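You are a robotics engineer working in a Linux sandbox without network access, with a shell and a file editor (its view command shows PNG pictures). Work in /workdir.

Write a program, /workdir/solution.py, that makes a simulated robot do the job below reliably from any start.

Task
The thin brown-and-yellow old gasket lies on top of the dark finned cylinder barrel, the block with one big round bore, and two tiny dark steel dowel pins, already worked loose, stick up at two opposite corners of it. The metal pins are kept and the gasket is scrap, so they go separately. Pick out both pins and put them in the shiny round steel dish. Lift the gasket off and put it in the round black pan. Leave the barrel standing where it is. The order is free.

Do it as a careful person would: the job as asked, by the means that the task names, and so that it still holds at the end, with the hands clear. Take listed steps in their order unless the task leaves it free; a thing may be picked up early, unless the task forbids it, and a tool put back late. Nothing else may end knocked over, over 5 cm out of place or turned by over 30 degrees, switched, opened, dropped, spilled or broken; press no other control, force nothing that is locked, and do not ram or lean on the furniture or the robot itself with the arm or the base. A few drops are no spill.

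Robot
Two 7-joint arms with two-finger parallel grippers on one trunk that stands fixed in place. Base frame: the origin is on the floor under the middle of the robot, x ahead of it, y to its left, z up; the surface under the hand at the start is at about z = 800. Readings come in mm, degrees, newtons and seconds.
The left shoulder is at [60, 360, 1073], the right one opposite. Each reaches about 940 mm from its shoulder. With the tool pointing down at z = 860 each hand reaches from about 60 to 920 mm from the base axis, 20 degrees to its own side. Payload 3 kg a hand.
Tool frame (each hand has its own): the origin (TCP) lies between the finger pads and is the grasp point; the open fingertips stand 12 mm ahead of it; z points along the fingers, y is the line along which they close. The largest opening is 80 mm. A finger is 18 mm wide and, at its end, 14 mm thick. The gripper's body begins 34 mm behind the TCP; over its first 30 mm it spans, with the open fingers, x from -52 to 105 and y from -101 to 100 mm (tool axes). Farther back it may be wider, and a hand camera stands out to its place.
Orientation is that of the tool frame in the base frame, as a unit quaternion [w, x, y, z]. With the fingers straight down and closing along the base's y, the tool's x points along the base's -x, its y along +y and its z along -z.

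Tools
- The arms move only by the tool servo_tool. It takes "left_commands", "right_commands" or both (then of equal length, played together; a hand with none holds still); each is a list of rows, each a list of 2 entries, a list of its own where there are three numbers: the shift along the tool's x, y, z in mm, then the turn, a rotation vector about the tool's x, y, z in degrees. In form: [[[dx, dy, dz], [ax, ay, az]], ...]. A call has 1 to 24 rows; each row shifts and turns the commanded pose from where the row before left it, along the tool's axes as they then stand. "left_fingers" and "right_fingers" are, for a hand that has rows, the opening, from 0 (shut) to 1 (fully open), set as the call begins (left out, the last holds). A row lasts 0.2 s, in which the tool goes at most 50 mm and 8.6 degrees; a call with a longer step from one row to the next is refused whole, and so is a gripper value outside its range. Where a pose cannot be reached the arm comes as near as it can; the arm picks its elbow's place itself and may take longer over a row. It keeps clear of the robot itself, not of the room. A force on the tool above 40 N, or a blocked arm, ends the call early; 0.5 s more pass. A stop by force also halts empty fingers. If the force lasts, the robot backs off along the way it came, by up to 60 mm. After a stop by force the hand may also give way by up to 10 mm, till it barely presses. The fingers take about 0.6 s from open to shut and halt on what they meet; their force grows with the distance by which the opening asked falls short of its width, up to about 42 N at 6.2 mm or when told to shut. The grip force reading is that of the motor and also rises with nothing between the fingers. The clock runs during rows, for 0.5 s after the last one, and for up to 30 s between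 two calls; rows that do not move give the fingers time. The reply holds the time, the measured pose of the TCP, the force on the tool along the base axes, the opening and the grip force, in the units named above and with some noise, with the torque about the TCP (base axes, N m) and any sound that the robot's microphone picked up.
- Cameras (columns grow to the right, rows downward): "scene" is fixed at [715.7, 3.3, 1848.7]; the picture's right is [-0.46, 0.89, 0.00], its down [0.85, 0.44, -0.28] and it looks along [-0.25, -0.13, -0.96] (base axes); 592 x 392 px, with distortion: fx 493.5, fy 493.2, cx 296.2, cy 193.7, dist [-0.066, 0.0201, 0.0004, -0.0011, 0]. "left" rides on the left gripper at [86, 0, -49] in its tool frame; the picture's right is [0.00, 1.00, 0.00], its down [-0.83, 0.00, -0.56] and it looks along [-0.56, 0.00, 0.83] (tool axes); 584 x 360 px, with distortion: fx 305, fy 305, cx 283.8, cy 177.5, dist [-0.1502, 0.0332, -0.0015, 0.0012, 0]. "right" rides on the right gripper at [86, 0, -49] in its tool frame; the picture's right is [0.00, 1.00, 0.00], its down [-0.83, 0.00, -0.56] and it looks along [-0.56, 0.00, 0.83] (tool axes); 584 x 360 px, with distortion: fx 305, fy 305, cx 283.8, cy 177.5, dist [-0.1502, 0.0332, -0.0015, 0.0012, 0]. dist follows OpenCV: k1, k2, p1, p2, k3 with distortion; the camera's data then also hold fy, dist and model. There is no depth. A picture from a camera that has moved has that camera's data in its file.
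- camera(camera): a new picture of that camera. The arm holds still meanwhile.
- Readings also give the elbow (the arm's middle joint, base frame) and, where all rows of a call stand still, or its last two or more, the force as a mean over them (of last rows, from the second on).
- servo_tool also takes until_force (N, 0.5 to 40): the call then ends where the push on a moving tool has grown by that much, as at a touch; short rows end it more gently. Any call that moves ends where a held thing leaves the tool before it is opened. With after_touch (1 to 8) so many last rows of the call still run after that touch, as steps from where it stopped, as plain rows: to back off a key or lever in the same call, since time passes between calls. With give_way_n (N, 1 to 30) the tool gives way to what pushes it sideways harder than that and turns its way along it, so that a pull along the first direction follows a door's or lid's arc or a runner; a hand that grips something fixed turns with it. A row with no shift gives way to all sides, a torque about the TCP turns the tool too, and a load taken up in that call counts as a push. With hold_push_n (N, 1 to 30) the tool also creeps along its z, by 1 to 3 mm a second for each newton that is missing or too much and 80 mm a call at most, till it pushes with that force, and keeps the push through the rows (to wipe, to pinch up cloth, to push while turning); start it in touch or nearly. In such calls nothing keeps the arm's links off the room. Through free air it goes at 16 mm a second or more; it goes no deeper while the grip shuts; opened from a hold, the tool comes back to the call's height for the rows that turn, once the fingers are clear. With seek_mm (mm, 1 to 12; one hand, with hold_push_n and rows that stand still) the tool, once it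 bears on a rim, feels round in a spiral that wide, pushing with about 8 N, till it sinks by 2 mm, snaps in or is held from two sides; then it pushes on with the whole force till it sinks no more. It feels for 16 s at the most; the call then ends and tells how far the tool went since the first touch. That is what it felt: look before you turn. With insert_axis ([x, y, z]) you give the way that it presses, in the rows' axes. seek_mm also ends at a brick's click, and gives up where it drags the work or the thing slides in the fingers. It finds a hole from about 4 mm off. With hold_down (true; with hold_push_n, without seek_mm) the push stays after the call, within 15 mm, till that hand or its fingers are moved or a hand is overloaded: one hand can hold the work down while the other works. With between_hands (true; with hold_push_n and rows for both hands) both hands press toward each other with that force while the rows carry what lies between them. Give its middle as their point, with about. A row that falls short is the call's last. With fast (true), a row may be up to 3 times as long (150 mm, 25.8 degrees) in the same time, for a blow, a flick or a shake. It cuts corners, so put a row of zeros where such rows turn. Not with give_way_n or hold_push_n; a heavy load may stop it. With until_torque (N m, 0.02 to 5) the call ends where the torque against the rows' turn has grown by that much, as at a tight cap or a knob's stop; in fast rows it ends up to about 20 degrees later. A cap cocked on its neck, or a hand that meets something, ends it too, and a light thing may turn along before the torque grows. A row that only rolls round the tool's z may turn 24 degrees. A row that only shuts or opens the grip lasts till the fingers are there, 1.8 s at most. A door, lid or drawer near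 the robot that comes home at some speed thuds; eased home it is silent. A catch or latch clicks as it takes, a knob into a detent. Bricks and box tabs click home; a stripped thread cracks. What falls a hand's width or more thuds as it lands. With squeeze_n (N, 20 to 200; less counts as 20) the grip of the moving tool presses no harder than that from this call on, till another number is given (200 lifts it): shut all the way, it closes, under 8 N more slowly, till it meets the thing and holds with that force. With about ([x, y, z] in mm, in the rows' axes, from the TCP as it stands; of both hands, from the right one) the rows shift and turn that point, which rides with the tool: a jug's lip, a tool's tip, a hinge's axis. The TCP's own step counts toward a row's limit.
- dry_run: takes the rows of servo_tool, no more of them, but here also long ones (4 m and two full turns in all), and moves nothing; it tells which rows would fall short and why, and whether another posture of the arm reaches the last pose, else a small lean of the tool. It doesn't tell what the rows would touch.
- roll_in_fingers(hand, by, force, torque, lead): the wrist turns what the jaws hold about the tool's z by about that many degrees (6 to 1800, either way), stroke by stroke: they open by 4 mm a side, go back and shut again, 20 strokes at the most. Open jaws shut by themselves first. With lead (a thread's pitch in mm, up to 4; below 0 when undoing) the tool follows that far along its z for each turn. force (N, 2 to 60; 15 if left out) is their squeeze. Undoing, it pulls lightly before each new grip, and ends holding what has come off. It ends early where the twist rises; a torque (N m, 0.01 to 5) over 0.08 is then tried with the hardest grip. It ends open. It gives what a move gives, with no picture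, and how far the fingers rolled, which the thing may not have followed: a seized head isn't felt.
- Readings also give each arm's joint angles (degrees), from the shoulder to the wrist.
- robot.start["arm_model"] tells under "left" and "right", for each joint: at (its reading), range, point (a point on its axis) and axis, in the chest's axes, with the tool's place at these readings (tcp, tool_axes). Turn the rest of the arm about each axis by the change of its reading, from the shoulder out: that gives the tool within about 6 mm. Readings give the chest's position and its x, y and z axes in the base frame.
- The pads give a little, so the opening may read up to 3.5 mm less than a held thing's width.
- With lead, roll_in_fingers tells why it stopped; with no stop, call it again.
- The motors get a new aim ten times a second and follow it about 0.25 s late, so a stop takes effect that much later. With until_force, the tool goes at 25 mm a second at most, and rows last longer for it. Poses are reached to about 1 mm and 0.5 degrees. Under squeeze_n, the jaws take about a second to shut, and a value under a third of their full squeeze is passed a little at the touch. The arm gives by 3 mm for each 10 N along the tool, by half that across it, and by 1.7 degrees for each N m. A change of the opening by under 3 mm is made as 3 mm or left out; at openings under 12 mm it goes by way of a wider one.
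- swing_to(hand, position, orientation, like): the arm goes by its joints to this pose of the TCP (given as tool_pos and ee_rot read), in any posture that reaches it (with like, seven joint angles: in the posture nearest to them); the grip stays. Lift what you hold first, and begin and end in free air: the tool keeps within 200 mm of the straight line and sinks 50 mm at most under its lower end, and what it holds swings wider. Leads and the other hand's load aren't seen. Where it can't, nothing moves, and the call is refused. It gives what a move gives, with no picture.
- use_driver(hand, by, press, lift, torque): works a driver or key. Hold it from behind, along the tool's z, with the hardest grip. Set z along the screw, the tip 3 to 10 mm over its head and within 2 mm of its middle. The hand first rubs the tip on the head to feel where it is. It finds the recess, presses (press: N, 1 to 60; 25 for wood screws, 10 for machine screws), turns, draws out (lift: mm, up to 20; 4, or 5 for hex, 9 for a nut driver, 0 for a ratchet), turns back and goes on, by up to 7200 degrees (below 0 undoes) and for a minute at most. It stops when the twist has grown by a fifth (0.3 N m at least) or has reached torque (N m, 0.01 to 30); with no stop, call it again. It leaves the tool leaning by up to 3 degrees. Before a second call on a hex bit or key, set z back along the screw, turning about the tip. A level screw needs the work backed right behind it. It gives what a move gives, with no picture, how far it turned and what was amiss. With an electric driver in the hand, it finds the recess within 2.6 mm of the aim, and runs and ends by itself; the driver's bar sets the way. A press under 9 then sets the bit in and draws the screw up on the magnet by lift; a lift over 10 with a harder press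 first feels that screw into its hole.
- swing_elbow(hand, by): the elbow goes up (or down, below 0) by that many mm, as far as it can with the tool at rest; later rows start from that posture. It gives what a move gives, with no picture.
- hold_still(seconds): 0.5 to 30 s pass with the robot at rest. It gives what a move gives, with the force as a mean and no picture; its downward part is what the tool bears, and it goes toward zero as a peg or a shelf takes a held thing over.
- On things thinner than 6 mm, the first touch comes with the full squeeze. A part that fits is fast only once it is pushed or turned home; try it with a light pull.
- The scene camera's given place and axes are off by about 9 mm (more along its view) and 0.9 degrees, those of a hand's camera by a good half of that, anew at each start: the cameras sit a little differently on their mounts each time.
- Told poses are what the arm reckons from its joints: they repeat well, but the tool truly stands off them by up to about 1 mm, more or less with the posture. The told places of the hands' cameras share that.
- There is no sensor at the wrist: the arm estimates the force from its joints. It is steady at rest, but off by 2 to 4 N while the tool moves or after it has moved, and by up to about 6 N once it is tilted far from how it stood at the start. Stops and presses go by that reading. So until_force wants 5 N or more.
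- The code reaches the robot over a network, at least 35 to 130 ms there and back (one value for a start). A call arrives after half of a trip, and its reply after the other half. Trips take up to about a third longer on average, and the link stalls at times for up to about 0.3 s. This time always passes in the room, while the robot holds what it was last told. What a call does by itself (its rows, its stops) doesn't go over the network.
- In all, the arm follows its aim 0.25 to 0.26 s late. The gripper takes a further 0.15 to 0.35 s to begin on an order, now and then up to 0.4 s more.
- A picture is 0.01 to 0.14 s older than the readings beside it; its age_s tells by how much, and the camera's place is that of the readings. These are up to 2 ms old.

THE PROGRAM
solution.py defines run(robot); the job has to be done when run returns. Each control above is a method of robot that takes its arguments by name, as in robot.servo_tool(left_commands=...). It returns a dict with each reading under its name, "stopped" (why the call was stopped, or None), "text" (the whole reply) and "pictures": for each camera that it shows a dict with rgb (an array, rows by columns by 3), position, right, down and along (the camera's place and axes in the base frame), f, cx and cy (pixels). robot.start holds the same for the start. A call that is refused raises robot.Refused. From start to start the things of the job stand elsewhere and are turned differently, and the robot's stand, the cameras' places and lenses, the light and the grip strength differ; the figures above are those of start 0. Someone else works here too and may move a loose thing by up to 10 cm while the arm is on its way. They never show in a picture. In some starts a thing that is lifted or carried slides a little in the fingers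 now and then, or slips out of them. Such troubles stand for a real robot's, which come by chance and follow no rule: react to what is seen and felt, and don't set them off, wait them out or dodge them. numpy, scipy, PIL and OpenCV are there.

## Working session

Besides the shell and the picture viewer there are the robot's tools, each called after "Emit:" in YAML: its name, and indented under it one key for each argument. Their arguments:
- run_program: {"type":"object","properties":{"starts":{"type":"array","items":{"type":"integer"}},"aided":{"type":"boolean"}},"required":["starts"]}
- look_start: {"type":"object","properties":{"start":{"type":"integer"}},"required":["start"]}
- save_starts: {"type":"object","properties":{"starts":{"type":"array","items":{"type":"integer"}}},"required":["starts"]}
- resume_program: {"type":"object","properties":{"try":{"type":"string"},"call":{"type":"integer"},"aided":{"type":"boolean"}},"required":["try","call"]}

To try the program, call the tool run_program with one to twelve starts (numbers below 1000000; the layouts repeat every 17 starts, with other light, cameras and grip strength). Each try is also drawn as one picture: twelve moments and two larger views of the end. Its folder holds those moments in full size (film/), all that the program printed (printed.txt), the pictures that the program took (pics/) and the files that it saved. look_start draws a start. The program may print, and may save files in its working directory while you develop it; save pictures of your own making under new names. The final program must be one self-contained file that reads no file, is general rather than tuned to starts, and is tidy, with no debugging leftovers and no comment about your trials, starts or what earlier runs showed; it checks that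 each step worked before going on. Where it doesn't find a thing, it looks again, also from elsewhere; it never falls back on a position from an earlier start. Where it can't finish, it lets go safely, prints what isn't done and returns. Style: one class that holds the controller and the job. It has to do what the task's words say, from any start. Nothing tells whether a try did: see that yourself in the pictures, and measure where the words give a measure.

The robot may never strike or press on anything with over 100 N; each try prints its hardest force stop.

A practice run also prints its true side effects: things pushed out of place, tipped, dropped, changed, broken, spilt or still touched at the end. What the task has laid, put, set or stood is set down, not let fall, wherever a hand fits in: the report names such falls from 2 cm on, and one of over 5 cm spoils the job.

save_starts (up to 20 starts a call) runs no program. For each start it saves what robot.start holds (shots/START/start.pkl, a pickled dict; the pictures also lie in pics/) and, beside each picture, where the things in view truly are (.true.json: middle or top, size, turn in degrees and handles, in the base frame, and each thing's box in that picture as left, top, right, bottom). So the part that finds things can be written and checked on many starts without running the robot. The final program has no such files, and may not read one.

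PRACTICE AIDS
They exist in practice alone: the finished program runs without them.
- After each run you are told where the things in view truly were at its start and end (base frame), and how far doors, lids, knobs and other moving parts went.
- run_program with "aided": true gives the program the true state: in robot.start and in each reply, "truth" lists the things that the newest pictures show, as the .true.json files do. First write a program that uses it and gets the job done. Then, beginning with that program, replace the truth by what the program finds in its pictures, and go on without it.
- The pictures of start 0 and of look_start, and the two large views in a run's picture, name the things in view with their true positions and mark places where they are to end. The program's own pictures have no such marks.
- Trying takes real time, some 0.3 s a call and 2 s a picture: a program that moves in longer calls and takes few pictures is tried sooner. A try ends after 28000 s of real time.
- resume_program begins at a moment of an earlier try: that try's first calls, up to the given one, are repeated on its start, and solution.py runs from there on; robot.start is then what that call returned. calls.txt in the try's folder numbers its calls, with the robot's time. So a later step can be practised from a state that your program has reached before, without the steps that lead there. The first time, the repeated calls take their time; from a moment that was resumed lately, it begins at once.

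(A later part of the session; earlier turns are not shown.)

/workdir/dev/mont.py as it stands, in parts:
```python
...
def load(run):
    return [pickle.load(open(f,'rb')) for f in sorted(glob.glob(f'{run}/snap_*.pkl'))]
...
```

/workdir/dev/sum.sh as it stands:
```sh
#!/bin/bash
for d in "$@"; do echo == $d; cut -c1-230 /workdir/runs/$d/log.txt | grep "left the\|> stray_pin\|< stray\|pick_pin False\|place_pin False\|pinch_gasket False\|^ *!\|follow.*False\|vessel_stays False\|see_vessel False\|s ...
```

```bash
cd /workdir && sed -n 780,1145p solution.py
```

```text
        choices = product(range(0, 360, 15), (0, 12, -12, 22, -22, 30, 38), (0, 5, -5), (False, True))
        fingers = self.finger_points(0)
        for yaw, pitch, off_middle, tight in sorted(choices, key=effort):
            axes, on_tip = self.pointing_down(yaw, pitch), off_middle - np.clip(pitch / 3, -8, 8)
            position = foot - axes @ (on_tip, 0, FINGER_TIP)
            position[2] = foot[2] - np.min(fingers @ axes[2])
            if abs(on_tip) <= 8 and self.has_room((position, axes), PIN_OPENING, tight):
                yield position, axes

    def pick_pin(self, hand, foot, turn):
        """Takes a pin and lifts it clear. True if the fingers hold it."""
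        self.standing = [other for other in self.standing if np.linalg.norm(other - foot) > 8]
        for position, axes in islice(self.pin_poses(hand, foot, turn), 60):
            hover = (position + 28 * UP, axes)
            if self.reaches(hand, self.way_over(hand, hover) + [(position, axes)]):
                break
        else:
            return False
        # A standing pin is taken clear of what it stands on; for a lying one the fingertips feel for the surface.
        aim, past = (position + 3.5 * UP, 0) if turn is None else (position, 4)
        if self.travel(hand, hover, PIN_OPENING) and self.lower(hand, aim, past)[1] < 4:
            self.grip(hand, 0)
            if not self.holds_pin(hand):
                self.grip(hand, PIN_OPENING)
        self.follow(hand, [(position + 23 * UP, axes)], 5.0)
        return self.holds_pin(hand)

    def dish_pose(self, hand, avoid):
        """A pose at which the fingertips touch the dish's floor, clear of these places from its middle."""
        floor = self.floor("dish")
        outward = self.bearing(hand, floor)
        for pitch in (0, -12, -22, 15):
            axes = self.pointing_down(outward, pitch)
            for along, across in ((-28, 0), (2, 0), (30, 0), (0, 22), (0, -22), (-24, 18), (-24, -18)):
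                spot = along * self.level(outward) + across * self.level(outward + 90)
                pose = (floor + spot - axes[:, 2] * FINGER_TIP + UP * 9 * abs(axes[2, 0]), axes)
                beyond = (pose[0] + 8 * self.level(outward), axes)
                if (all(np.any(np.abs((place - spot) @ axes[:, :2]) > (22, 40)) for place in avoid)
                        and self.has_room(pose, PIN_OPENING) and self.reaches(hand, self.way_over(hand, beyond))):
                    return pose
        raise RuntimeError("no free spot of the dish is in reach")

    def ways_round(self, start, goal):
        """Lists of corners from start to goal, first those that keep off the barrel's openings and the pan."""
        low, high = np.array(BARREL_BOX[0]) - 85, np.array(BARREL_BOX[1]) + 85
        corners = self.from_gasket(self.barrel, (low, (high[0], low[1]), high, (low[0], high[1])))[:, :2]
        u, v = self.to_gasket(self.barrel, start)
        exits = self.from_gasket(self.barrel, ((low[0], v), (high[0], v), (u, low[1]), (u, high[1])))[:, :2]
        detours = [[]] + [[corners[(first + sense * index) % 4] for index in range(count)]
                          for first in range(4) for sense, count in ((1, 1), (1, 2), (-1, 2))]

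        def cost(way):
            path = self.points_along(way, 6)
            distance = lambda middle: np.linalg.norm(path - middle[:2], axis=1)
            behind = self.over_barrel(path, 100) & (path[:, 0] > self.barrel[0] + 70)
            risk = (1 + 3 * behind + sum(4 * self.over_barrel(path, margin) for margin in (0, 10, 20, 40, 60))
                    + 10 * (distance(self.vessels["pan"]) < 110) + 100 * (distance(self.barrel) < RING_RADIUS + 5))
            return risk[1:] @ np.linalg.norm(np.diff(path, axis=0), axis=1)

        ways = product([[]] + list(exits[:, None]), detours)
        return sorted(([start[:2], *way_off, *detour, goal[:2]] for way_off, detour in ways), key=cost)

    def carry_pin(self, hand, pose):
        """Carries the pin low over the table to above the pose. True if it arrived there."""
        hull = np.vstack([self.body, self.finger_points(2 * PIN_RADIUS)])
        for way in self.ways_round(self.pose(hand)[0], pose[0])[:20]:
            path = self.points_along(way, 12)
            turned = self.turning(hand, pose, len(path))
            # The fingers keep above the dish's rim wherever someone may have moved that.
            near_dish = np.linalg.norm(path - self.vessels["dish"][:2], axis=1) < VESSELS["dish"][0] + 115
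            least = np.maximum(TABLE + np.where(near_dish, 62, 50),
                               [12 - self.gap((np.append(point, 0), turn), hull, 12.0)
                                for point, turn in zip(path, turned)])
            least[-1] = max(least[-1], TABLE + 72)
            steps = np.arange(len(path))
            heights = np.max(least - 6.0 * np.abs(steps[:, None] - steps), 1)
            poses = [(np.append(point, z), turn) for point, z, turn in zip(path, heights, turned)]
            if self.reaches(hand, poses[:-1:len(poses) // 23 + 1] + poses[-1:]):
                return self.follow(hand, poses, 14.0)
        return self.travel(hand, (pose[0] + 45 * UP, pose[1]))

    def place_pin(self, hand):
        """Sets the pin down on the dish's floor. False where it leaves the fingers before that."""
        avoid = list(self.in_dish)
        for attempt in range(8):
            position, axes = self.dish_pose(hand, avoid)
            ready = self.carry_pin(hand, (position, axes)) and (attempt > 3 or self.vessel_stays(hand, "dish"))
            if ready and self.holds_pin(hand):
                touched, height = self.lower(hand, position + 3 * UP, 9)
                spot = (position - self.vessels["dish"]) * (1, 1, 0)
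                if touched and height < 8 and self.holds_pin(hand):
                    self.grip(hand, PIN_OPENING)
                    self.in_dish.append(spot)
                    self.shift(hand, 45 * UP)
                    return True
                avoid = self.in_dish + [spot]
            if not self.holds_pin(hand):
                return False
        raise RuntimeError("a pin cannot be set down in the dish")

    def take_next_pin(self, hand, just_lost):
        """True once the fingers hold a pin, False where the dish shows both."""
        for _, foot, turn in islice(self.pins_to_try(hand, just_lost), 12):
            if self.pick_pin(hand, foot, turn):
                return True
            self.missed.append(foot)
            self.park(hand)
        if len(self.in_dish) < 2:
            raise RuntimeError("a pin cannot be gripped")
        return False

    def move_pins(self, hand):
        self.work_with(hand)
        just_lost = False
        for _ in range(10):
            if not self.take_next_pin(hand, just_lost):
                return
            just_lost = not self.place_pin(hand)
            if just_lost:
                self.lost_at.insert(0, self.pose(hand)[0])
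        raise RuntimeError("the pins keep getting away")

    # ------------------------------------------------------------------ the gasket

    def holds_gasket(self, hand):
        """Whether the shut fingers, once at rest, stand apart. Their pads take up much of the gasket's thickness."""
        self.play(hand, [STILL] * 2)
        return EMPTY_OPENING < self.now[f"{hand}_grip_width"] < 4

    def drag_gasket(self, hand, heading, length):
        """Drags the gasket under two fingertips on its ring, and finds it again. Gives the height it was felt at."""
        way, felt = length * self.level(heading), None
        misalignment = lambda yaw: abs((yaw - heading + 90) % 180 - 90)
        for yaw, offset, tight in ((yaw, offset, tight) for tight in (False, True) for offset in (20, 0, -20)
                                   for yaw in sorted(self.yaws(hand, heading, 15), key=misalignment)):
            axes = self.pointing_down(yaw)
            position = self.gasket[:3] + FINGER_TIP * UP - np.copysign(1, axes[:, 0] @ way) * offset * axes[:, 0]
            hover, stages = (position + 25 * UP, axes), [(position + share * way, axes) for share in (0, 0.5, 1)]
            if (all(self.has_room(pose, DRAG_OPENING, tight) for pose in stages)
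                    and self.reaches(hand, self.way_over(hand, hover) + stages)):
                break
        else:
            self.park(hand)
            return None
        if self.travel(hand, hover, DRAG_OPENING) and abs(self.lower(hand, position, 7, ease=0)[1]) < 6:
            count = min(int(np.ceil(length / 1.5)), 20)
            self.play(hand, [STILL] * 4 + [[(way @ axes / count).tolist(), [0, 0, 0]]] * count, hold_push_n=9)
            felt = self.pose(hand)[0][2] - FINGER_TIP
        self.shift(hand, 40 * UP)
        if not self.see_gasket(hand, self.gasket[:3] + way / 2, 60 + length / 2):
            raise RuntimeError("the gasket is lost from sight")
        return felt

    def grip_pose(self, hand, spot, heading, slope):
        """The pose at which the fingers close on both faces of a spot, the upper one just over it."""
        axes, wedge = self.pointing_ahead(hand, heading, slope), 17 * np.tan(np.radians(slope)) + 1
        upper_tip = spot + 10.5 * self.level(heading) + 3 * UP
        return upper_tip - FINGER_TIP * axes[:, 2] - SIDE[hand] * axes[:, 1] * wedge / 2, axes

    def slide_needed(self, edge, spot, heading):
        """How far a spot of the gasket has yet to go over an edge for the lower finger to stay off that."""
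        tips = spot + 10.5 * self.level(heading) + np.outer((-9, 9), self.level(heading + 90))
        return -np.min(self.beyond(edge, tips))

    def gasket_grips(self, hand, edge, gasket):
        """The lobes, headings and slopes by which the hand has room to take a gasket once it overhangs an edge."""
        outmost = lambda lobe: self.beyond(edge, self.from_gasket(gasket, lobe))
        lobes = [lobe for lobe in GASKET_LOBES if outmost(lobe) > max(map(outmost, GASKET_LOBES)) - 6]
        for slope, askew, lobe in product((30, 34), (0, -14, 14, -28, 28, -42, 42), lobes[::SIDE[hand]]):
            heading, spot = edge[0] + 180 + askew * SIDE[hand], self.from_gasket(gasket, lobe)
            spot += self.level(edge[0]) * self.slide_needed(edge, spot, heading)
            position, axes = self.grip_pose(hand, spot, heading, slope)
            off_bearing = (SIDE[hand] * (heading - self.bearing(hand, position)) + 180) % 360 - 180
            approach = [(position - back * self.level(heading), axes) for back in (0, 25)]
            if -70 < off_bearing < 110 and all(self.gap(pose, self.body, 8.0) > 8 for pose in approach):
                yield lobe, heading, slope

    def slide_over(self, hand, edge, lobe, heading):
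        """Drags the gasket until a lobe overhangs an edge enough. Gives where that lobe then is."""
        height = self.gasket[2]
        for slippage in (1, 1, 3, 6, 9, 12, 15, 15):
            spot = self.from_gasket(self.gasket, lobe)
            needed = self.slide_needed(edge, spot, heading)
            if needed < 2:
                return np.append(spot[:2], height)
            height = self.drag_gasket(hand, edge[0], min(needed + slippage, 40)) or height
        raise RuntimeError("the gasket does not slide over the edge")

    def bring_to_table_edge(self, hand):
        """Drags the gasket round the other things to where the hand can come at the table's edge."""
        edge = self.table_edge
        goals = np.array([(0, SIDE[hand] * y, TABLE) for y in range(-100, 41, 20)])
        goals -= np.outer(self.beyond(edge, goals) + GASKET_RADIUS, self.level(edge[0]))

        def cost(way):
            path = self.points_along(way, 10)
            rubbing = sum(self.relief(path, GASKET_RADIUS + margin) > TABLE for margin in (-20, -8, 4, 16))
            astray = (self.beyond(edge, path) > 5 - GASKET_RADIUS) | (path[:, 0] > self.barrel[0] + 50)
            return (1 + rubbing ** 3 + 20 * astray)[1:] @ np.linalg.norm(np.diff(path, axis=0), axis=1)

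        for _ in range(20):
            start = np.append(self.from_gasket(self.gasket, GASKET_MIDDLE)[:2], TABLE)
            if -115 < SIDE[hand] * start[1] < 55 and self.beyond(edge, start) > -GASKET_RADIUS - 15:
                return
            corners = [[]] + [[start + radius * self.level(heading)]
                              for radius, heading in product((40, 90, 160), range(0, 360, 15))]
            way = min(([start, *corner, goal] for corner in corners for goal in goals), key=cost)
            leg = way[1] - start
            # A folded arm digs in when it drags, so the one that is half stretched does it.
            dragger = min(SIDE, key=lambda arm: abs(np.linalg.norm((start - SHOULDER * (1, SIDE[arm], 1))[:2]) - 520))
            self.work_with(dragger)
            self.drag_gasket(dragger, np.degrees(np.arctan2(leg[1], leg[0])), min(np.linalg.norm(leg), 80))
        raise RuntimeError("the gasket cannot be brought to the table's edge")

    def line_up(self, hand, poses):
        """Swings to above the first pose in a posture from which the arm can go through all of them."""
        above = (np.append(poses[0][0][:2], SWING_HEIGHT), poses[0][1])
        return any(self.swing(hand, above, posture) and self.reaches(hand, poses) for posture in AHEAD_POSTURES)

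    def pinch_gasket(self, hand, spot, heading, slope):
        """Reaches round the overhanging spot, shuts and lifts. Lets go where it was, if nothing is felt."""
        position, axes = pose = self.grip_pose(hand, spot, heading, slope)
        before, lifted = (position - 25 * self.level(heading), axes), (position - 105 * axes[2, 2] * UP, axes)
        if not self.line_up(hand, [before, pose, lifted]):
            return False
        if (self.follow(hand, [(before[0] + 40 * UP, axes)], opening=GASKET_OPENING)
                and self.follow(hand, [before], 5.0, until_force=8)):
            self.follow(hand, [pose], 3.0, until_force=6)
            if np.linalg.norm(self.pose(hand)[0] - position) < 6:
                self.grip(hand, 0)
                self.follow(hand, [lifted], 4.0)
                if self.holds_gasket(hand):
                    return True
                self.follow(hand, [pose], 4.0, until_force=6)
                self.grip(hand, GASKET_OPENING)
            self.shift(hand, -25 * self.level(heading), 5.0)
        return False

    def take_gasket(self, hand):
        """Takes the gasket at an edge of what it lies on. Gives where its middle then is in the tool's frame."""
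        if self.gasket[2] < self.barrel[2] - 20:
            self.see_table_edge(hand)
            self.bring_to_table_edge(hand)
            self.work_with(hand)
            edges = [self.table_edge]
        else:
            corners = self.from_gasket(self.barrel, BARREL_BOX)
            outwards = self.barrel[3] + np.array([180, 90, -90, 0])
            edges = [(outward, np.max(corners @ self.level(outward))) for outward in outwards]
        for attempt in range(5):
            grips = [(edge, *grip) for edge in edges for grip in self.gasket_grips(hand, edge, self.gasket)]
            if not grips:
                break
            edge, lobe, heading, slope = grips[attempt // 2 % len(grips)]
            spot = self.slide_over(hand, edge, lobe, heading)
            if self.pinch_gasket(hand, spot, heading, slope):
                middle, across = self.from_gasket(self.gasket, GASKET_MIDDLE) - spot, self.pose(hand)[1][:, 0]
                return np.array([middle @ across, 0, middle @ self.level(heading) + FINGER_TIP - 10.5])
            self.park(hand)
            if not self.see_gasket(hand, self.gasket):
                break
        raise RuntimeError("the gasket cannot be gripped")

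    def laying_poses(self, hand, middle):
        """Poses at which the held gasket's far edge meets the pan's floor near the wall, the easiest first."""
        floor = self.floor("pan") + UP
        for slope in (54, 62, 70):
            for off_bearing in (40, 25, 55, 10, 70, -5, -20, 85, -35):
                heading = self.bearing(hand, floor) + off_bearing * SIDE[hand]
                axes = self.pointing_ahead(hand, heading, slope)
                pose = (floor + 48 * self.level(heading) - axes @ (middle + (0, 0, GASKET_RADIUS)), axes)
                if self.has_room(pose, FULL_OPENING):
                    yield pose

    def lay_gasket(self, hand, middle):
        """Stands the gasket's far edge in the pan and lets it down over the lower finger. Ends early at a slip."""
        for attempt in range(7):
            position = self.pose(hand)[0]
            high = self.barrel[2] + 10 + middle[2] + GASKET_RADIUS
            for pose in self.laying_poses(hand, middle):
                way = [(np.append(position[:2], high), self.pose(hand)[1]), (np.append(pose[0][:2], high), pose[1])]
                if self.reaches(hand, way + [pose, (pose[0] - 15 * pose[1][:, 2], pose[1])]):
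                    break
            else:
                pose = next(self.laying_poses(hand, middle), None)
                if pose is None or not self.line_up(hand, [pose]):
                    break
                continue
            if not self.follow(hand, way, 16.0):
                if self.now["stopped"] and not self.holds_gasket(hand):
                    return
            elif attempt > 3 or self.vessel_stays(hand, "pan"):
                self.follow(hand, [(pose[0] + 15 * UP, pose[1])], 5.0, until_force=6)
                self.follow(hand, [pose], 2.0, until_force=5)
                if np.linalg.norm(self.pose(hand)[0] - pose[0]) < 12:
                    for opening in (40.0, FULL_OPENING):
                        self.grip(hand, opening)
                    self.shift(hand, -15 * pose[1][:, 2], 3.0)
                    self.shift(hand, 90 * UP)
                    return
        raise RuntimeError("the gasket cannot be laid in the pan")

    def gasket_in_pan(self, hand):
        if not self.see_vessel(hand, "pan"):
            raise RuntimeError("the pan is gone")
        floor = self.floor("pan") + UP
        return (self.see_gasket(hand, floor, 45, slack=8)
                and np.linalg.norm(self.from_gasket(self.gasket, GASKET_MIDDLE)[:2] - floor[:2]) < 35)

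    def move_gasket(self, hand):
        self.work_with(hand)
        self.see_vessel(hand, "pan")
        if len(self.in_dish) == 2:
            self.standing = []
            self.inspect_barrel(hand)
        else:
            self.pin_on_barrel(hand)
        if self.standing:
            raise RuntimeError("a pin still stands on it")
        for _ in range(4):
            self.lay_gasket(hand, self.take_gasket(hand))
            left_at = self.pose(hand)[0]
            self.park(hand)
            if self.gasket_in_pan(hand):
                return
            if not self.seek_gasket(hand, left_at):
                break
        raise RuntimeError("the gasket is not seen in the pan")

    # ------------------------------------------------------------------ the job

    def let_go(self, hand):
        """Sets what the hand may hold down on whatever is under it, and parks the hand."""
        if EMPTY_OPENING < self.now[f"{hand}_grip_width"] < PIN_LENGTH + 3:
            position, axes = self.pose(hand)
            self.follow(hand, [(np.append(position[:2], TABLE + FINGER_TIP), axes)], 4.0, until_force=6)
            self.shift(hand, 2.5 * UP)
            self.grip(hand, 40.0)
            self.shift(hand, 60 * UP)
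        self.park(hand)

    def attempt(self, what, step, *arguments):
        """Does a step. Where it fails, says what is not done."""
        try:
            step(*arguments)
            return True
        except Exception as trouble:
            print(f"Not done: {what} ({trouble}).")
            return False

    def run(self):
        if self.attempt("the pins and the gasket are still on the barrel", self.survey):
            dish_is_right = self.vessels["dish"][1] < self.vessels["pan"][1]
            pin_hand, gasket_hand = ("right", "left") if dish_is_right else ("left", "right")
            if self.attempt("not both pins are in the dish", self.move_pins, pin_hand):
                print("Both pins are in the dish.")
            self.attempt(f"the {pin_hand} hand is not clear", self.let_go, pin_hand)
            if self.attempt("the gasket is not in the pan", self.move_gasket, gasket_hand):
                print("The gasket is in the pan.")
        for hand in SIDE:
            self.attempt(f"the {hand} hand is not clear", self.let_go, hand)


def run(robot):
    GasketJob(robot).run()
```

```bash
cd /workdir && ls runs | tail -14; dev/sum.sh $(ls runs | grep ^050)
```

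```text
049_start127
049_start128
050_start129
050_start130
050_start131
050_start132
050_start133
050_start134
050_start135
050_start136
050_start137
050_start138
050_start139
050_start140
== 050_start129
    < vessel_stays False
== 050_start130
    < vessel_stays False
== 050_start131
    < vessel_stays False
== 050_start132
    < vessel_stays False
    follow left ([365.2, 334.3, 1080.0],z[0.49, 0.32, -0.81]) 30.00 -> False | t248.0 p[365.5, 334.2, 1038.3] F[-1.5, -1.3, 1.1] w79.9  q[-39, -44, 46, 151, -163, -32, 117]
== 050_start133
    < vessel_stays False
    < vessel_stays False
== 050_start134
    < vessel_stays False
    < vessel_stays False
== 050_start135
    < vessel_stays False
== 050_start136
      follow right ([686.0, -269.7, 872.0],z[0.0, 0.0, -1.0]) 14.00 -> False | t85.2 p[450.6, -163.7, 849.0] F[-1.2, 0.9, -0.2] w0.0 the held thing left the tool; t q[17, 7, 8, 149, -2, 23, 4]
  < place_pin False
    > stray_pin right [450.6, -163.7, 849.0] 3
    < stray_pin (2.46,[430.6, -155.7, 800.0],None)
    < pick_pin False
    > stray_pin right [450.6, -163.7, 849.0] 3
    < stray_pin (2.39,[448.6, -215.2, 800.0],None)
== 050_start137
      follow right ([466.2, -414.3, 872.0],z[0.0, -0.0, -1.0]) 14.00 -> False | t47.6 p[591.7, -194.3, 882.0] F[-1.7, -1.1, -1.3] w0.1  the held thing left the tool;  q[9, 17, 7, 125, -3, 36, 1]
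  < place_pin False
    > stray_pin right [591.7, -194.3, 882.0] 3
    < stray_pin (2.11,[592.7, -175.3, 800.0],None)
    < vessel_stays False
    < vessel_stays False
== 050_start138
    < vessel_stays False
    < vessel_stays False
    < vessel_stays False
== 050_start139
== 050_start140
    < vessel_stays False
```

Emit:
run_program:
  starts: [141,142,143,144,145,146,147,148,149,150,151,152]

```text
start 141: the program ran to its end; ended at 340 s after 255 calls; force stops 0; side effects: none; picture: runs/051_start141/film.png
truly, at the start (base frame, mm): dowel pin middle [545.0, -80.0, 896.0], turned -90.0 degrees; steel parts dish middle [702.0, -373.0, 821.0], turned 74.0 degrees; dowel pin middle [515.0, -20.0, 896.0], turned -90.0 degrees; old head gasket middle [545.0, -56.0, 889.0], turned -90.0 degrees; drain pan middle [464.0, 414.0, 826.0], turned -136.0 degrees; cylinder barrel middle [540.0, -52.0, 844.0], turned -90.0 degrees; petrol bottle middle [782.0, 29.0, 843.0], turned 149.0 degrees
truly, at the end (base frame, mm): dowel pin middle [674.0, -371.0, 821.0], turned -122.0 degrees; steel parts dish middle [702.0, -373.0, 821.0], turned 74.0 degrees; dowel pin middle [707.0, -373.0, 821.0], turned -133.0 degrees; old head gasket middle [469.0, 418.0, 805.0], turned -35.0 degrees; drain pan middle [464.0, 420.0, 826.0], turned -137.0 degrees; air filter box middle [684.0, 438.0, 843.0], turned -90.0 degrees; pressure plate middle [634.0, 545.0, 812.0], turned -90.0 degrees; large spanner middle [600.0, 625.0, 804.0], turned 144.0 degrees; engine bracket middle [605.0, 648.0, 802.0], turned 144.0 degrees; medium spanner middle [592.0, 697.0, 803.0], turned 136.0 degrees
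Both pins are in the dish.
The gasket is in the pan.

start 142: the program ran to its end; ended at 261 s after 203 calls; force stops 0; side effects: none; picture: runs/051_start142/film.png
truly, at the start (base frame, mm): dowel pin middle [695.0, -30.0, 896.0], turned -90.0 degrees; steel parts dish middle [867.0, -371.0, 821.0], turned 102.0 degrees; dowel pin middle [665.0, 30.0, 896.0], turned -90.0 degrees; old head gasket middle [695.0, -6.0, 889.0], turned -90.0 degrees; drain pan middle [489.0, 176.0, 826.0], turned 70.0 degrees; cylinder barrel middle [690.0, -2.0, 844.0], turned -90.0 degrees; air filter box middle [834.0, 488.0, 843.0], turned -90.0 degrees
truly, at the end (base frame, mm): dowel pin middle [838.0, -369.0, 821.0], turned -122.0 degrees; steel parts dish middle [867.0, -371.0, 821.0], turned 102.0 degrees; dowel pin middle [870.0, -369.0, 821.0], turned -123.0 degrees; old head gasket middle [491.0, 170.0, 805.0], turned -75.0 degrees; drain pan middle [489.0, 176.0, 826.0], turned 70.0 degrees
truly, parts that move: engine degreaser bottle trigger turns from 0 (shut) to 20 (open) degrees: -0 at the start, -0 to -0 on the way, -0 at the end
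Both pins are in the dish.
The gasket is in the pan.

start 143: the program ran to its end; ended at 306 s after 240 calls; force stops 0; side effects: none; picture: runs/051_start143/film.png
truly, at the start (base frame, mm): dowel pin middle [645.0, -80.0, 896.0], turned -90.0 degrees; steel parts dish middle [534.0, -230.0, 821.0], turned -5.0 degrees; dowel pin middle [615.0, -20.0, 896.0], turned -90.0 degrees; old head gasket middle [645.0, -56.0, 889.0], turned -90.0 degrees; drain pan middle [471.0, 220.0, 826.0], turned 12.0 degrees; cylinder barrel middle [640.0, -52.0, 844.0], turned -90.0 degrees; air filter box middle [784.0, 438.0, 843.0], turned -90.0 degrees
truly, at the end (base frame, mm): dowel pin middle [505.0, -236.0, 821.0], turned -164.0 degrees; steel parts dish middle [534.0, -230.0, 821.0], turned -5.0 degrees; dowel pin middle [538.0, -228.0, 818.0], turned -163.0 degrees; old head gasket middle [472.0, 217.0, 805.0], turned -69.0 degrees; drain pan middle [471.0, 220.0, 826.0], turned 12.0 degrees
Both pins are in the dish.
The gasket is in the pan.

start 144: the program ran to its end; ended at 350 s after 283 calls; force stops 0; side effects: none; picture: runs/051_start144/film.png
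truly, at the start (base frame, mm): dowel pin middle [595.0, -30.0, 896.0], turned -90.0 degrees; steel parts dish middle [671.0, -324.0, 821.0], turned 79.0 degrees; dowel pin middle [565.0, 30.0, 896.0], turned -90.0 degrees; old head gasket middle [595.0, -6.0, 889.0], turned -90.0 degrees; drain pan middle [502.0, 372.0, 826.0], turned -73.0 degrees; cylinder barrel middle [590.0, -2.0, 844.0], turned -90.0 degrees; air filter box middle [734.0, 488.0, 843.0], turned -90.0 degrees; bottle cap middle [897.0, 188.0, 843.0], turned 149.0 degrees; petrol bottle middle [832.0, 79.0, 843.0], turned 149.0 degrees
truly, at the end (base frame, mm): dowel pin middle [645.0, -324.0, 818.0], turned -87.0 degrees; steel parts dish middle [671.0, -324.0, 821.0], turned 79.0 degrees; dowel pin middle [672.0, -324.0, 818.0], turned -87.0 degrees; old head gasket middle [505.0, 368.0, 805.0], turned -56.0 degrees; drain pan middle [502.0, 372.0, 826.0], turned -73.0 degrees; air filter box middle [734.0, 488.0, 843.0], turned -90.0 degrees
Both pins are in the dish.
The gasket is in the pan.

start 145: the program ran to its end; ended at 282 s after 214 calls; force stops 0; side effects: none; picture: runs/051_start145/film.png
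truly, at the start (base frame, mm): dowel pin middle [645.0, -80.0, 896.0], turned -90.0 degrees; steel parts dish middle [797.0, -366.0, 821.0], turned -69.0 degrees; dowel pin middle [615.0, -20.0, 896.0], turned -90.0 degrees; old head gasket middle [645.0, -56.0, 889.0], turned -90.0 degrees; drain pan middle [545.0, 305.0, 826.0], turned 126.0 degrees; cylinder barrel middle [640.0, -52.0, 844.0], turned -90.0 degrees; air filter box middle [784.0, 438.0, 843.0], turned -90.0 degrees; pressure plate middle [734.0, 545.0, 812.0], turned -90.0 degrees
truly, at the end (base frame, mm): dowel pin middle [774.0, -365.0, 821.0], turned -132.0 degrees; steel parts dish middle [797.0, -366.0, 821.0], turned -69.0 degrees; dowel pin middle [798.0, -366.0, 821.0], turned -147.0 degrees; old head gasket middle [551.0, 305.0, 805.0], turned -52.0 degrees; drain pan middle [546.0, 309.0, 826.0], turned 127.0 degrees
Both pins are in the dish.
The gasket is in the pan.

start 146: the program ran to its end; ended at 236 s after 184 calls; force stops 0; side effects: none; picture: runs/051_start146/film.png
truly, at the start (base frame, mm): dowel pin middle [645.0, -130.0, 896.0], turned -90.0 degrees; steel parts dish middle [747.0, -310.0, 821.0], turned 69.0 degrees; dowel pin middle [615.0, -70.0, 896.0], turned -90.0 degrees; old head gasket middle [645.0, -106.0, 889.0], turned -90.0 degrees; drain pan middle [494.0, 119.0, 826.0], turned -52.0 degrees; cylinder barrel middle [640.0, -102.0, 844.0], turned -90.0 degrees
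truly, at the end (base frame, mm): dowel pin middle [717.0, -309.0, 821.0], turned -99.0 degrees; steel parts dish middle [747.0, -310.0, 821.0], turned 69.0 degrees; dowel pin middle [750.0, -309.0, 821.0], turned -117.0 degrees; old head gasket middle [497.0, 117.0, 805.0], turned -82.0 degrees; drain pan middle [495.0, 121.0, 826.0], turned -52.0 degrees
Both pins are in the dish.
The gasket is in the pan.

start 147: the program ran to its end; ended at 222 s after 173 calls; force stops 0; side effects: none; picture: runs/051_start147/film.png
truly, at the start (base frame, mm): dowel pin middle [695.0, -30.0, 896.0], turned -90.0 degrees; steel parts dish middle [753.0, -289.0, 821.0], turned 167.0 degrees; dowel pin middle [665.0, 30.0, 896.0], turned -90.0 degrees; old head gasket middle [695.0, -6.0, 889.0], turned -90.0 degrees; drain pan middle [519.0, 220.0, 826.0], turned 129.0 degrees; cylinder barrel middle [690.0, -2.0, 844.0], turned -90.0 degrees; air filter box middle [834.0, 488.0, 843.0], turned -90.0 degrees
truly, at the end (base frame, mm): dowel pin middle [721.0, -293.0, 821.0], turned -145.0 degrees; steel parts dish middle [753.0, -289.0, 821.0], turned 167.0 degrees; dowel pin middle [757.0, -288.0, 821.0], turned -115.0 degrees; old head gasket middle [524.0, 218.0, 805.0], turned -68.0 degrees; drain pan middle [520.0, 223.0, 826.0], turned 129.0 degrees
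Both pins are in the dish.
The gasket is in the pan.

start 148: the program ran to its end; ended at 240 s after 194 calls; force stops 0; side effects: none; picture: runs/051_start148/film.png
truly, at the start (base frame, mm): dowel pin middle [545.0, -30.0, 896.0], turned -90.0 degrees; steel parts dish middle [392.0, -216.0, 821.0], turned -64.0 degrees; dowel pin middle [515.0, 30.0, 896.0], turned -90.0 degrees; old head gasket middle [545.0, -6.0, 889.0], turned -90.0 degrees; drain pan middle [490.0, 198.0, 826.0], turned 140.0 degrees; cylinder barrel middle [540.0, -2.0, 844.0], turned -90.0 degrees; petrol bottle middle [782.0, 79.0, 843.0], turned 149.0 degrees; bottle cap middle [847.0, 188.0, 843.0], turned 149.0 degrees; air filter box middle [684.0, 488.0, 843.0], turned -90.0 degrees
truly, at the end (base frame, mm): dowel pin middle [384.0, -175.0, 821.0], turned -95.0 degrees; steel parts dish middle [392.0, -216.0, 821.0], turned -64.0 degrees; dowel pin middle [392.0, -216.0, 821.0], turned -111.0 degrees; old head gasket middle [492.0, 195.0, 805.0], turned -73.0 degrees; drain pan middle [491.0, 199.0, 826.0], turned 140.0 degrees; air filter box middle [684.0, 488.0, 843.0], turned -90.0 degrees
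Both pins are in the dish.
The gasket is in the pan.

start 149: the program ran to its end; ended at 240 s after 198 calls; force stops 0; side effects: none; picture: runs/051_start149/film.png
truly, at the start (base frame, mm): dowel pin middle [545.0, 20.0, 896.0], turned -90.0 degrees; steel parts dish middle [492.0, -384.0, 821.0], turned -131.0 degrees; dowel pin middle [515.0, 80.0, 896.0], turned -90.0 degrees; old head gasket middle [545.0, 44.0, 889.0], turned -90.0 degrees; drain pan middle [395.0, 318.0, 826.0], turned -150.0 degrees; cylinder barrel middle [540.0, 48.0, 844.0], turned -90.0 degrees; air filter box middle [684.0, 538.0, 843.0], turned -90.0 degrees; bottle cap middle [847.0, 238.0, 843.0], turned 149.0 degrees; petrol bottle middle [782.0, 129.0, 843.0], turned 149.0 degrees; pliers middle [870.0, 420.0, 808.0], turned 38.0 degrees
truly, at the end (base frame, mm): dowel pin middle [464.0, -382.0, 821.0], turned -138.0 degrees; steel parts dish middle [492.0, -384.0, 821.0], turned -131.0 degrees; dowel pin middle [494.0, -383.0, 821.0], turned -138.0 degrees; old head gasket middle [398.0, 316.0, 805.0], turned -29.0 degrees; drain pan middle [395.0, 318.0, 826.0], turned -150.0 degrees; air filter box middle [684.0, 538.0, 843.0], turned -90.0 degrees; pressure plate middle [634.0, 645.0, 812.0], turned -90.0 degrees
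Both pins are in the dish.
The gasket is in the pan.

start 150: the program ran to its end; ended at 258 s after 190 calls; force stops 0; side effects: none; picture: runs/051_start150/film.png
truly, at the start (base frame, mm): dowel pin middle [645.0, -30.0, 896.0], turned -90.0 degrees; steel parts dish middle [614.0, -366.0, 821.0], turned 0.0 degrees; dowel pin middle [615.0, 30.0, 896.0], turned -90.0 degrees; old head gasket middle [645.0, -6.0, 889.0], turned -90.0 degrees; drain pan middle [435.0, 287.0, 826.0], turned 172.0 degrees; cylinder barrel middle [640.0, -2.0, 844.0], turned -90.0 degrees; petrol bottle middle [882.0, 79.0, 843.0], turned 149.0 degrees; bottle cap middle [947.0, 188.0, 843.0], turned 149.0 degrees; air filter box middle [784.0, 488.0, 843.0], turned -90.0 degrees
truly, at the end (base frame, mm): dowel pin middle [589.0, -364.0, 821.0], turned -121.0 degrees; steel parts dish middle [614.0, -366.0, 821.0], turned 0.0 degrees; dowel pin middle [616.0, -366.0, 821.0], turned -121.0 degrees; old head gasket middle [441.0, 290.0, 805.0], turned -55.0 degrees; drain pan middle [437.0, 294.0, 826.0], turned 173.0 degrees
Both pins are in the dish.
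The gasket is in the pan.

start 151: the program ran to its end; ended at 229 s after 193 calls; force stops 0; side effects: none; picture: runs/051_start151/film.png
truly, at the start (base frame, mm): dowel pin middle [645.0, -30.0, 896.0], turned -90.0 degrees; steel parts dish middle [456.0, -62.0, 821.0], turned -85.0 degrees; dowel pin middle [615.0, 30.0, 896.0], turned -90.0 degrees; old head gasket middle [645.0, -6.0, 889.0], turned -90.0 degrees; drain pan middle [511.0, 239.0, 826.0], turned 69.0 degrees; cylinder barrel middle [640.0, -2.0, 844.0], turned -90.0 degrees; air filter box middle [784.0, 488.0, 843.0], turned -90.0 degrees
truly, at the end (base frame, mm): dowel pin middle [434.0, -77.0, 821.0], turned -84.0 degrees; steel parts dish middle [456.0, -62.0, 821.0], turned -85.0 degrees; dowel pin middle [458.0, -60.0, 821.0], turned -84.0 degrees; old head gasket middle [515.0, 235.0, 805.0], turned -52.0 degrees; drain pan middle [511.0, 239.0, 826.0], turned 69.0 degrees
Both pins are in the dish.
The gasket is in the pan.

start 152: the program ran to its end; ended at 241 s after 192 calls; force stops 0; side effects: none; picture: runs/051_start152/film.png
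truly, at the start (base frame, mm): dowel pin middle [645.0, 20.0, 896.0], turned -90.0 degrees; steel parts dish middle [453.0, -293.0, 821.0], turned 65.0 degrees; dowel pin middle [615.0, 80.0, 896.0], turned -90.0 degrees; old head gasket middle [645.0, 44.0, 889.0], turned -90.0 degrees; drain pan middle [524.0, 442.0, 826.0], turned -13.0 degrees; cylinder barrel middle [640.0, 48.0, 844.0], turned -90.0 degrees; air filter box middle [784.0, 538.0, 843.0], turned -90.0 degrees; petrol bottle middle [882.0, 129.0, 843.0], turned 149.0 degrees; bottle cap middle [947.0, 238.0, 843.0], turned 149.0 degrees
truly, at the end (base frame, mm): dowel pin middle [426.0, -296.0, 821.0], turned -112.0 degrees; steel parts dish middle [453.0, -293.0, 821.0], turned 65.0 degrees; dowel pin middle [456.0, -291.0, 821.0], turned -125.0 degrees; old head gasket middle [528.0, 440.0, 805.0], turned -43.0 degrees; drain pan middle [524.0, 442.0, 826.0], turned -13.0 degrees
Both pins are in the dish.
The gasket is in the pan.
```

View /workdir/runs/051_start141/film.png

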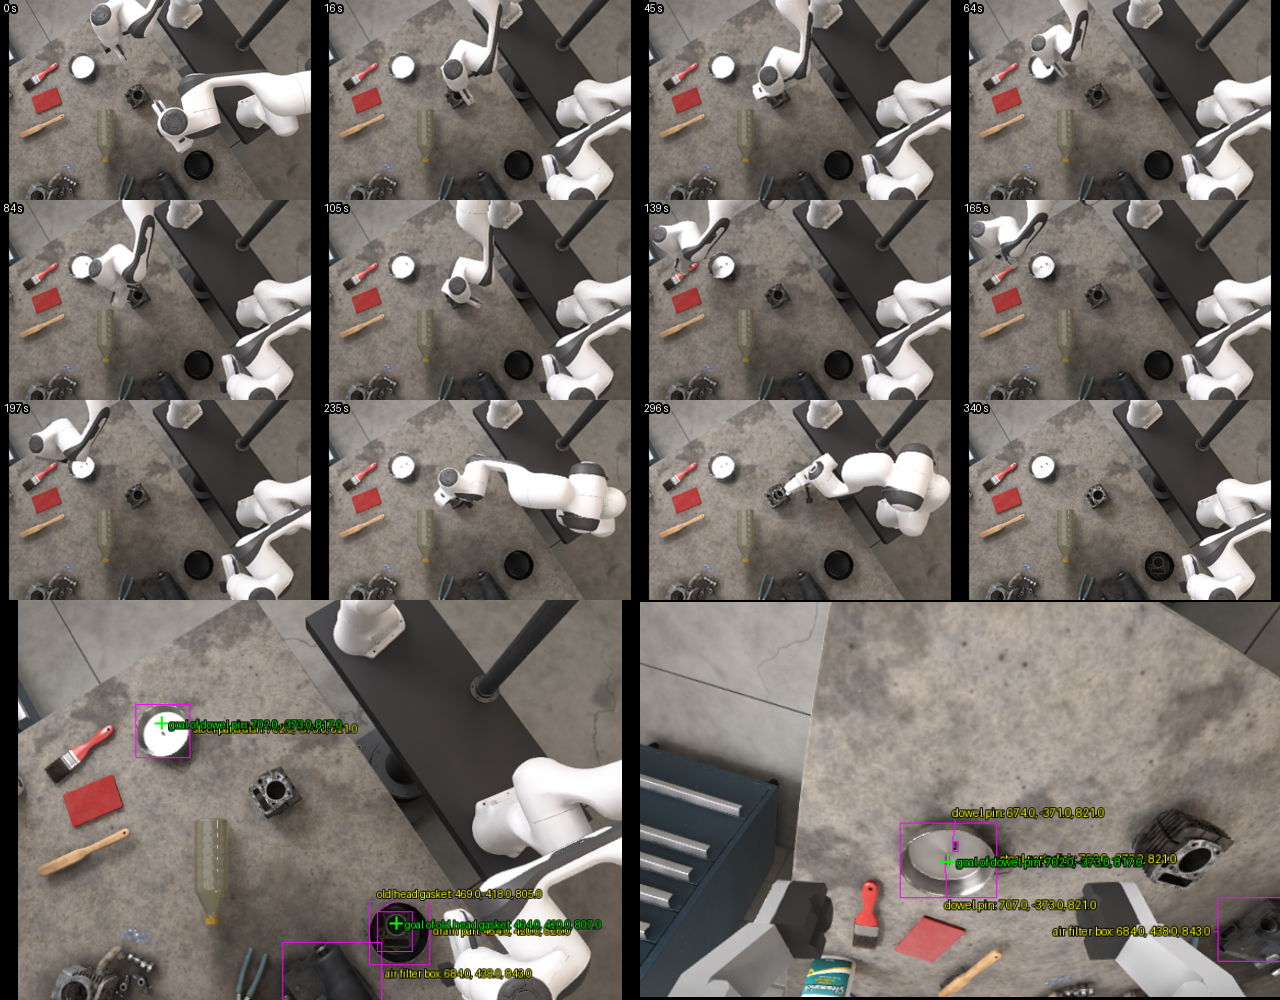

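```bash
cd /workdir && ls runs/051_start141 runs/051_start141/pics | head -30; head -20 runs/051_start141/calls.txt | cut -c1-250; for d in runs/051_*; do echo $d $(grep -ci "left the tool\|thud\|stopp" $d/calls.txt); done
```

```text
runs/051_start141:
calls.txt
film
film.png
pics
printed.txt
solution.py

runs/051_start141/pics:
000_left.json
000_left.png
000_right.json
000_right.png
000_scene.json
000_scene.png
007_right.json
007_right.png
012_right.json
012_right.png
016_right.json
016_right.png
021_right.json
021_right.png
028_left.json
028_left.png
033_left.json
033_left.png
040_right.json
040_right.png
044_right.json
1 0.1 s dry_run
2 2.9 s servo_tool
3 3.0 s dry_run
4 5.6 s servo_tool
5 6.5 s servo_tool
6 6.6 s camera
7 6.9 s dry_run
8 10.3 s servo_tool
9 11.2 s servo_tool
10 11.3 s camera
11 11.5 s dry_run
12 15.0 s servo_tool
13 15.8 s servo_tool
14 16.0 s camera
15 16.2 s dry_run
16 19.6 s servo_tool
17 20.5 s servo_tool
18 20.6 s camera
19 20.8 s dry_run
20 23.4 s servo_tool
runs/051_start141 0
runs/051_start142 0
runs/051_start143 0
runs/051_start144 0
runs/051_start145 0
runs/051_start146 0
runs/051_start147 0
runs/051_start148 0
runs/051_start149 0
runs/051_start150 0
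runs/051_start151 0
runs/051_start152 0
```

```bash
cd /workdir && cat > /tmp/looks.py <<'E'
import json,sys,glob,os,numpy as np
for d in sys.argv[1:]:
    t={int(l.split()[0]):float(l.split()[1]) for l in open(d+'/calls.txt')}
    out=[]
    for f in sorted(glob.glob(d+'/pics/*.json')):
        n,c=os.path.basename(f)[:-5].split('_'); n=int(n)
        if n==0: continue
        j=json.load(open(f)); p=np.array(j['position']); a=np.array(j['along'])
        h=p+a*(815-p[2])/a[2] if a[2]<-0.1 else p
        out.append(f"{n}{c[0]}({h[0]:.0f},{h[1]:.0f};z{p[2]:.0f})")
    print(d,len(out)); print(' '.join(out))
E
python3 /tmp/looks.py runs/051_start147 runs/051_start141 runs/051_start143 runs/051_start144 runs/051_start145 runs/051_start142 runs/051_start150; cat runs/051_start141/pics/007_right.json | head -c 600
```

```text
runs/051_start147 28
7r(697,-44;z1178) 11r(763,-284;z1078) 16r(526,226;z1090) 20r(728,-1;z1054) 25r(688,-13;z1049) 29r(729,-0;z1024) 34r(685,51;z1024) 49r(709,-295;z922) 52r(709,-295;z922) 63r(690,-12;z1046) 68r(732,-1;z1021) 73r(690,52;z1023) 90r(743,-288;z921) 93r(743,-289;z921) 104r(762,-282;z1078) 109r(752,-289;z1009) 113r(752,-288;z977) 118r(753,-288;z978) 125l(529,209;z1089) 129l(690,11;z1048) 134l(731,-1;z1022) 138l(689,-52;z1024) 151l(714,-2;z1062) 164l(703,-4;z1057) 179l(661,198;z1037) 182l(661,198;z1037) 196l(528,210;z1088) 200l(513,220;z979)
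runs/051_start141 39
7r(696,-43;z1178) 12r(699,-369;z1077) 16r(579,-52;z1054) 21r(677,-332;z1236) 28l(557,254;z1158) 33l(477,404;z1089) 40r(535,-62;z1039) 44r(574,-49;z1016) 49r(533,-4;z1016) 65r(650,-377;z921) 71r(661,-371;z922) 74r(661,-371;z922) 85r(539,-63;z1046) 89r(581,-50;z1021) 94r(538,-0;z1022) 114r(701,-376;z1055) 120r(818,-469;z977) 124r(826,-480;z977) 130r(820,-465;z977) 146r(701,-376;z1055) 152r(819,-471;z978) 156r(828,-482;z978) 162r(822,-465;z978) 179r(701,-376;z1056) 183r(709,-367;z1078) 187r(702,-374;z1008) 192r(702,-374;z977) 196r(702,-375;z978) 203l(478,404;z1089) 207l(541,-37;z1045) 211l(581,-48;z1021) 216l(540,-100;z1021) 228l(568,-49;z1061) 240l(558,-52;z1058) 252l(554,-52;z1057) 267l(605,452;z1036) 271l(605,452;z1036) 284l(478,405;z1089) 288l(461,421;z977)
runs/051_start143 38
7r(695,-43;z1178) 12r(481,232;z1089) 16r(683,-48;z1054) 21r(675,-334;z1234) 25r(541,-222;z1078) 30r(640,-62;z1052) 34r(681,-49;z1026) 39r(637,3;z1026) 56r(628,-198;z1056) 61r(644,-186;z1008) 65r(635,-188;z977) 70r(644,-198;z978) 85r(491,-239;z921) 88r(491,-239;z921) 99r(641,-64;z1049) 104r(680,-50;z1024) 108r(639,0;z1024) 125r(611,55;z1056) 130r(614,42;z1008) 134r(606,40;z978) 139r(614,30;z978) 154r(522,-234;z920) 157r(522,-234;z920) 167r(540,-224;z1077) 172r(534,-231;z1008) 176r(534,-229;z978) 181r(534,-231;z978) 187l(483,215;z1089) 192l(639,-36;z1046) 196l(681,-49;z1023) 200l(638,-98;z1023) 213l(665,-47;z1062) 225l(656,-48;z1058) 237l(652,-48;z1056) 251l(611,196;z1038) 254l(611,196;z1038) 268l(482,216;z1088) 272l(465,222;z977)
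runs/051_start144 44
7r(696,-41;z1179) 11r(685,-316;z1079) 16r(640,2;z1053) 21r(677,-333;z1236) 28l(554,253;z1159) 32l(508,364;z1090) 39r(597,-16;z1046) 44r(639,-2;z1024) 49r(597,48;z1022) 66r(591,-108;z1056) 71r(595,-86;z1009) 75r(587,-87;z977) 80r(596,-97;z978) 96r(637,-326;z923) 101r(631,-325;z922) 104r(631,-325;z922) 115r(592,-11;z1048) 119r(633,0;z1025) 124r(591,51;z1025) 142r(540,-221;z1056) 147r(586,-188;z1008) 151r(579,-190;z979) 155r(588,-199;z978) 173r(600,-219;z1056) 177r(595,-199;z1008) 182r(586,-199;z978) 186r(594,-210;z978) 201r(662,-324;z922) 204r(662,-324;z922) 214r(679,-316;z1079) 218r(670,-323;z1008) 222r(671,-323;z978) 227r(671,-324;z978) 233l(508,360;z1089) 238l(590,13;z1046) 242l(629,-0;z1023) 246l(588,-50;z1024) 258l(611,-0;z1062) 270l(600,-2;z1056) 282l(596,0;z1056) 297l(640,392;z1037) 301l(640,392;z1037) 314l(509,365;z1089) 318l(491,373;z977)
runs/051_start145 37
7r(695,-43;z1178) 12r(810,-356;z1078) 19r(585,324;z1018) 23r(687,-49;z1054) 28r(646,-65;z1041) 33r(684,-54;z1017) 38r(644,-5;z1017) 57r(771,-367;z1056) 62r(650,-315;z1009) 66r(644,-315;z977) 71r(652,-325;z978) 76r(795,-257;z1009) 80r(787,-258;z978) 85r(795,-268;z978) 89r(807,-360;z1078) 95r(797,-366;z978) 100r(795,-367;z979) 104r(797,-366;z1000) 109r(641,-63;z1048) 114r(682,-50;z1023) 118r(639,2;z1023) 136r(786,-365;z923) 139r(786,-365;z923) 150r(803,-360;z1079) 155r(797,-366;z978) 160r(796,-365;z977) 164r(796,-366;z1000) 171l(563,298;z1089) 175l(640,-36;z1045) 180l(682,-48;z1022) 184l(640,-98;z1022) 197l(668,-45;z1062) 209l(657,-46;z1057) 225l(698,312;z1036) 228l(698,312;z1036) 241l(558,302;z1089) 246l(543,312;z977)
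runs/051_start142 31
7r(695,-43;z1178) 13r(876,-382;z1049) 18r(491,186;z1090) 22r(728,4;z1054) 27r(686,-8;z1050) 31r(727,5;z1026) 36r(685,57;z1025) 52r(829,-365;z922) 58r(824,-369;z921) 61r(824,-369;z921) 72r(691,-13;z1048) 76r(732,-2;z1022) 81r(688,50;z1022) 103r(861,-371;z902) 107r(861,-371;z902) 118r(881,-384;z1049) 124r(868,-372;z977) 128r(867,-373;z978) 134r(868,-372;z978) 141l(495,173;z1089) 145l(691,13;z1046) 150l(731,1;z1022) 154l(689,-50;z1022) 167l(714,3;z1060) 179l(704,1;z1056) 192l(698,1;z1056) 207l(630,137;z1036) 211l(625,144;z1036) 214l(625,144;z1036) 228l(497,170;z1088) 232l(484,178;z977)
runs/051_start150 30
7r(696,-43;z1178) 12r(454,289;z1090) 16r(690,5;z1054) 21r(676,-334;z1234) 26r(628,-357;z1078) 31r(650,-14;z1042) 35r(688,-2;z1019) 40r(649,45;z1018) 56r(577,-364;z922) 60r(577,-364;z922) 71r(641,-13;z1046) 75r(682,0;z1022) 80r(640,50;z1024) 97r(600,-366;z921) 100r(600,-366;z921) 111r(622,-357;z1078) 115r(614,-367;z1008) 120r(614,-365;z978) 124r(615,-366;z978) 131l(453,281;z1089) 136l(640,15;z1046) 140l(680,0;z1022) 145l(638,-50;z1021) 158l(663,2;z1063) 170l(652,2;z1058) 182l(649,1;z1057) 198l(575,280;z1036) 201l(575,280;z1036) 215l(445,283;z1088) 219l(428,295;z978)
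{"position": [592.1, -116.0, 1177.9], "right": [-0.5744, 0.8185, 0.0005], "down": [0.7724, 0.5419, 0.3313], "along": [0.2709, 0.1907, -0.9435], "f": 305.0, "cx": 283.8, "cy": 177.5, "fy": 305.0, "dist": [-0.1502, 0.0332, -0.0015, 0.0012, 0], "model": "radial", "age_s": 0.041}
```

```bash
cd /workdir && python3 - <<'E'
import cv2,numpy as np
d='runs/051_start141/pics/'
ims=[cv2.imread(d+f'{n:03d}_right.png') for n in (114,120,124,130,152,179)]
cv2.imwrite('v.png',np.vstack([np.hstack(ims[i:i+2]) for i in (0,2,4)]))
E
sed -n 94,180p runs/051_start141/calls.txt | tr '\n' ';'
```

```text
94 124.0 s servo_tool;95 124.8 s servo_tool;96 125.0 s camera;97 126.1 s dry_run;98 126.2 s dry_run;99 128.8 s servo_tool;100 129.7 s servo_tool;101 129.8 s camera;102 129.9 s dry_run;103 133.4 s servo_tool;104 134.2 s servo_tool;105 134.3 s camera;106 134.5 s dry_run;107 134.6 s dry_run;108 139.2 s servo_tool;109 140.1 s servo_tool;110 140.2 s camera;111 140.6 s dry_run;112 140.7 s dry_run;113 145.4 s servo_tool;114 147.3 s servo_tool;115 148.1 s servo_tool;116 149.4 s servo_tool;117 150.2 s servo_tool;118 151.2 s servo_tool;119 151.4 s dry_run;120 155.8 s servo_tool;121 155.9 s dry_run;122 160.3 s servo_tool;123 161.2 s servo_tool;124 161.3 s camera;125 162.5 s dry_run;126 162.7 s dry_run;127 165.3 s servo_tool;128 166.1 s servo_tool;129 166.3 s camera;130 166.4 s dry_run;131 169.8 s servo_tool;132 170.7 s servo_tool;133 170.8 s camera;134 171.0 s dry_run;135 171.1 s dry_run;136 175.8 s servo_tool;137 176.6 s servo_tool;138 176.7 s camera;139 177.1 s dry_run;140 177.3 s dry_run;141 181.6 s servo_tool;142 183.2 s servo_tool;143 184.7 s servo_tool;144 185.5 s servo_tool;145 186.6 s servo_tool;146 187.5 s servo_tool;147 188.5 s servo_tool;148 188.6 s dry_run;149 193.1 s servo_tool;150 193.2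 s dry_run;151 197.4 s servo_tool;152 198.3 s servo_tool;153 198.4 s camera;154 199.6 s dry_run;155 201.4 s servo_tool;156 202.2 s servo_tool;157 202.4 s camera;158 202.5 s dry_run;159 205.9 s servo_tool;160 206.8 s servo_tool;161 206.9 s camera;162 207.1 s dry_run;163 209.7 s servo_tool;164 210.6 s servo_tool;165 210.7 s camera;166 210.9 s dry_run;167 214.3 s servo_tool;168 215.3 s servo_tool;169 215.4 s camera;170 216.8 s dry_run;171 220.2 s servo_tool;172 220.4 s dry_run;173 222.2 s servo_tool;174 223.1 s servo_tool;175 223.2 s camera;176 223.4 s dry_run;177 227.1 s servo_tool;178 227.9 s servo_tool;179 228.0 s camera;180 228.2 s dry_run;
```

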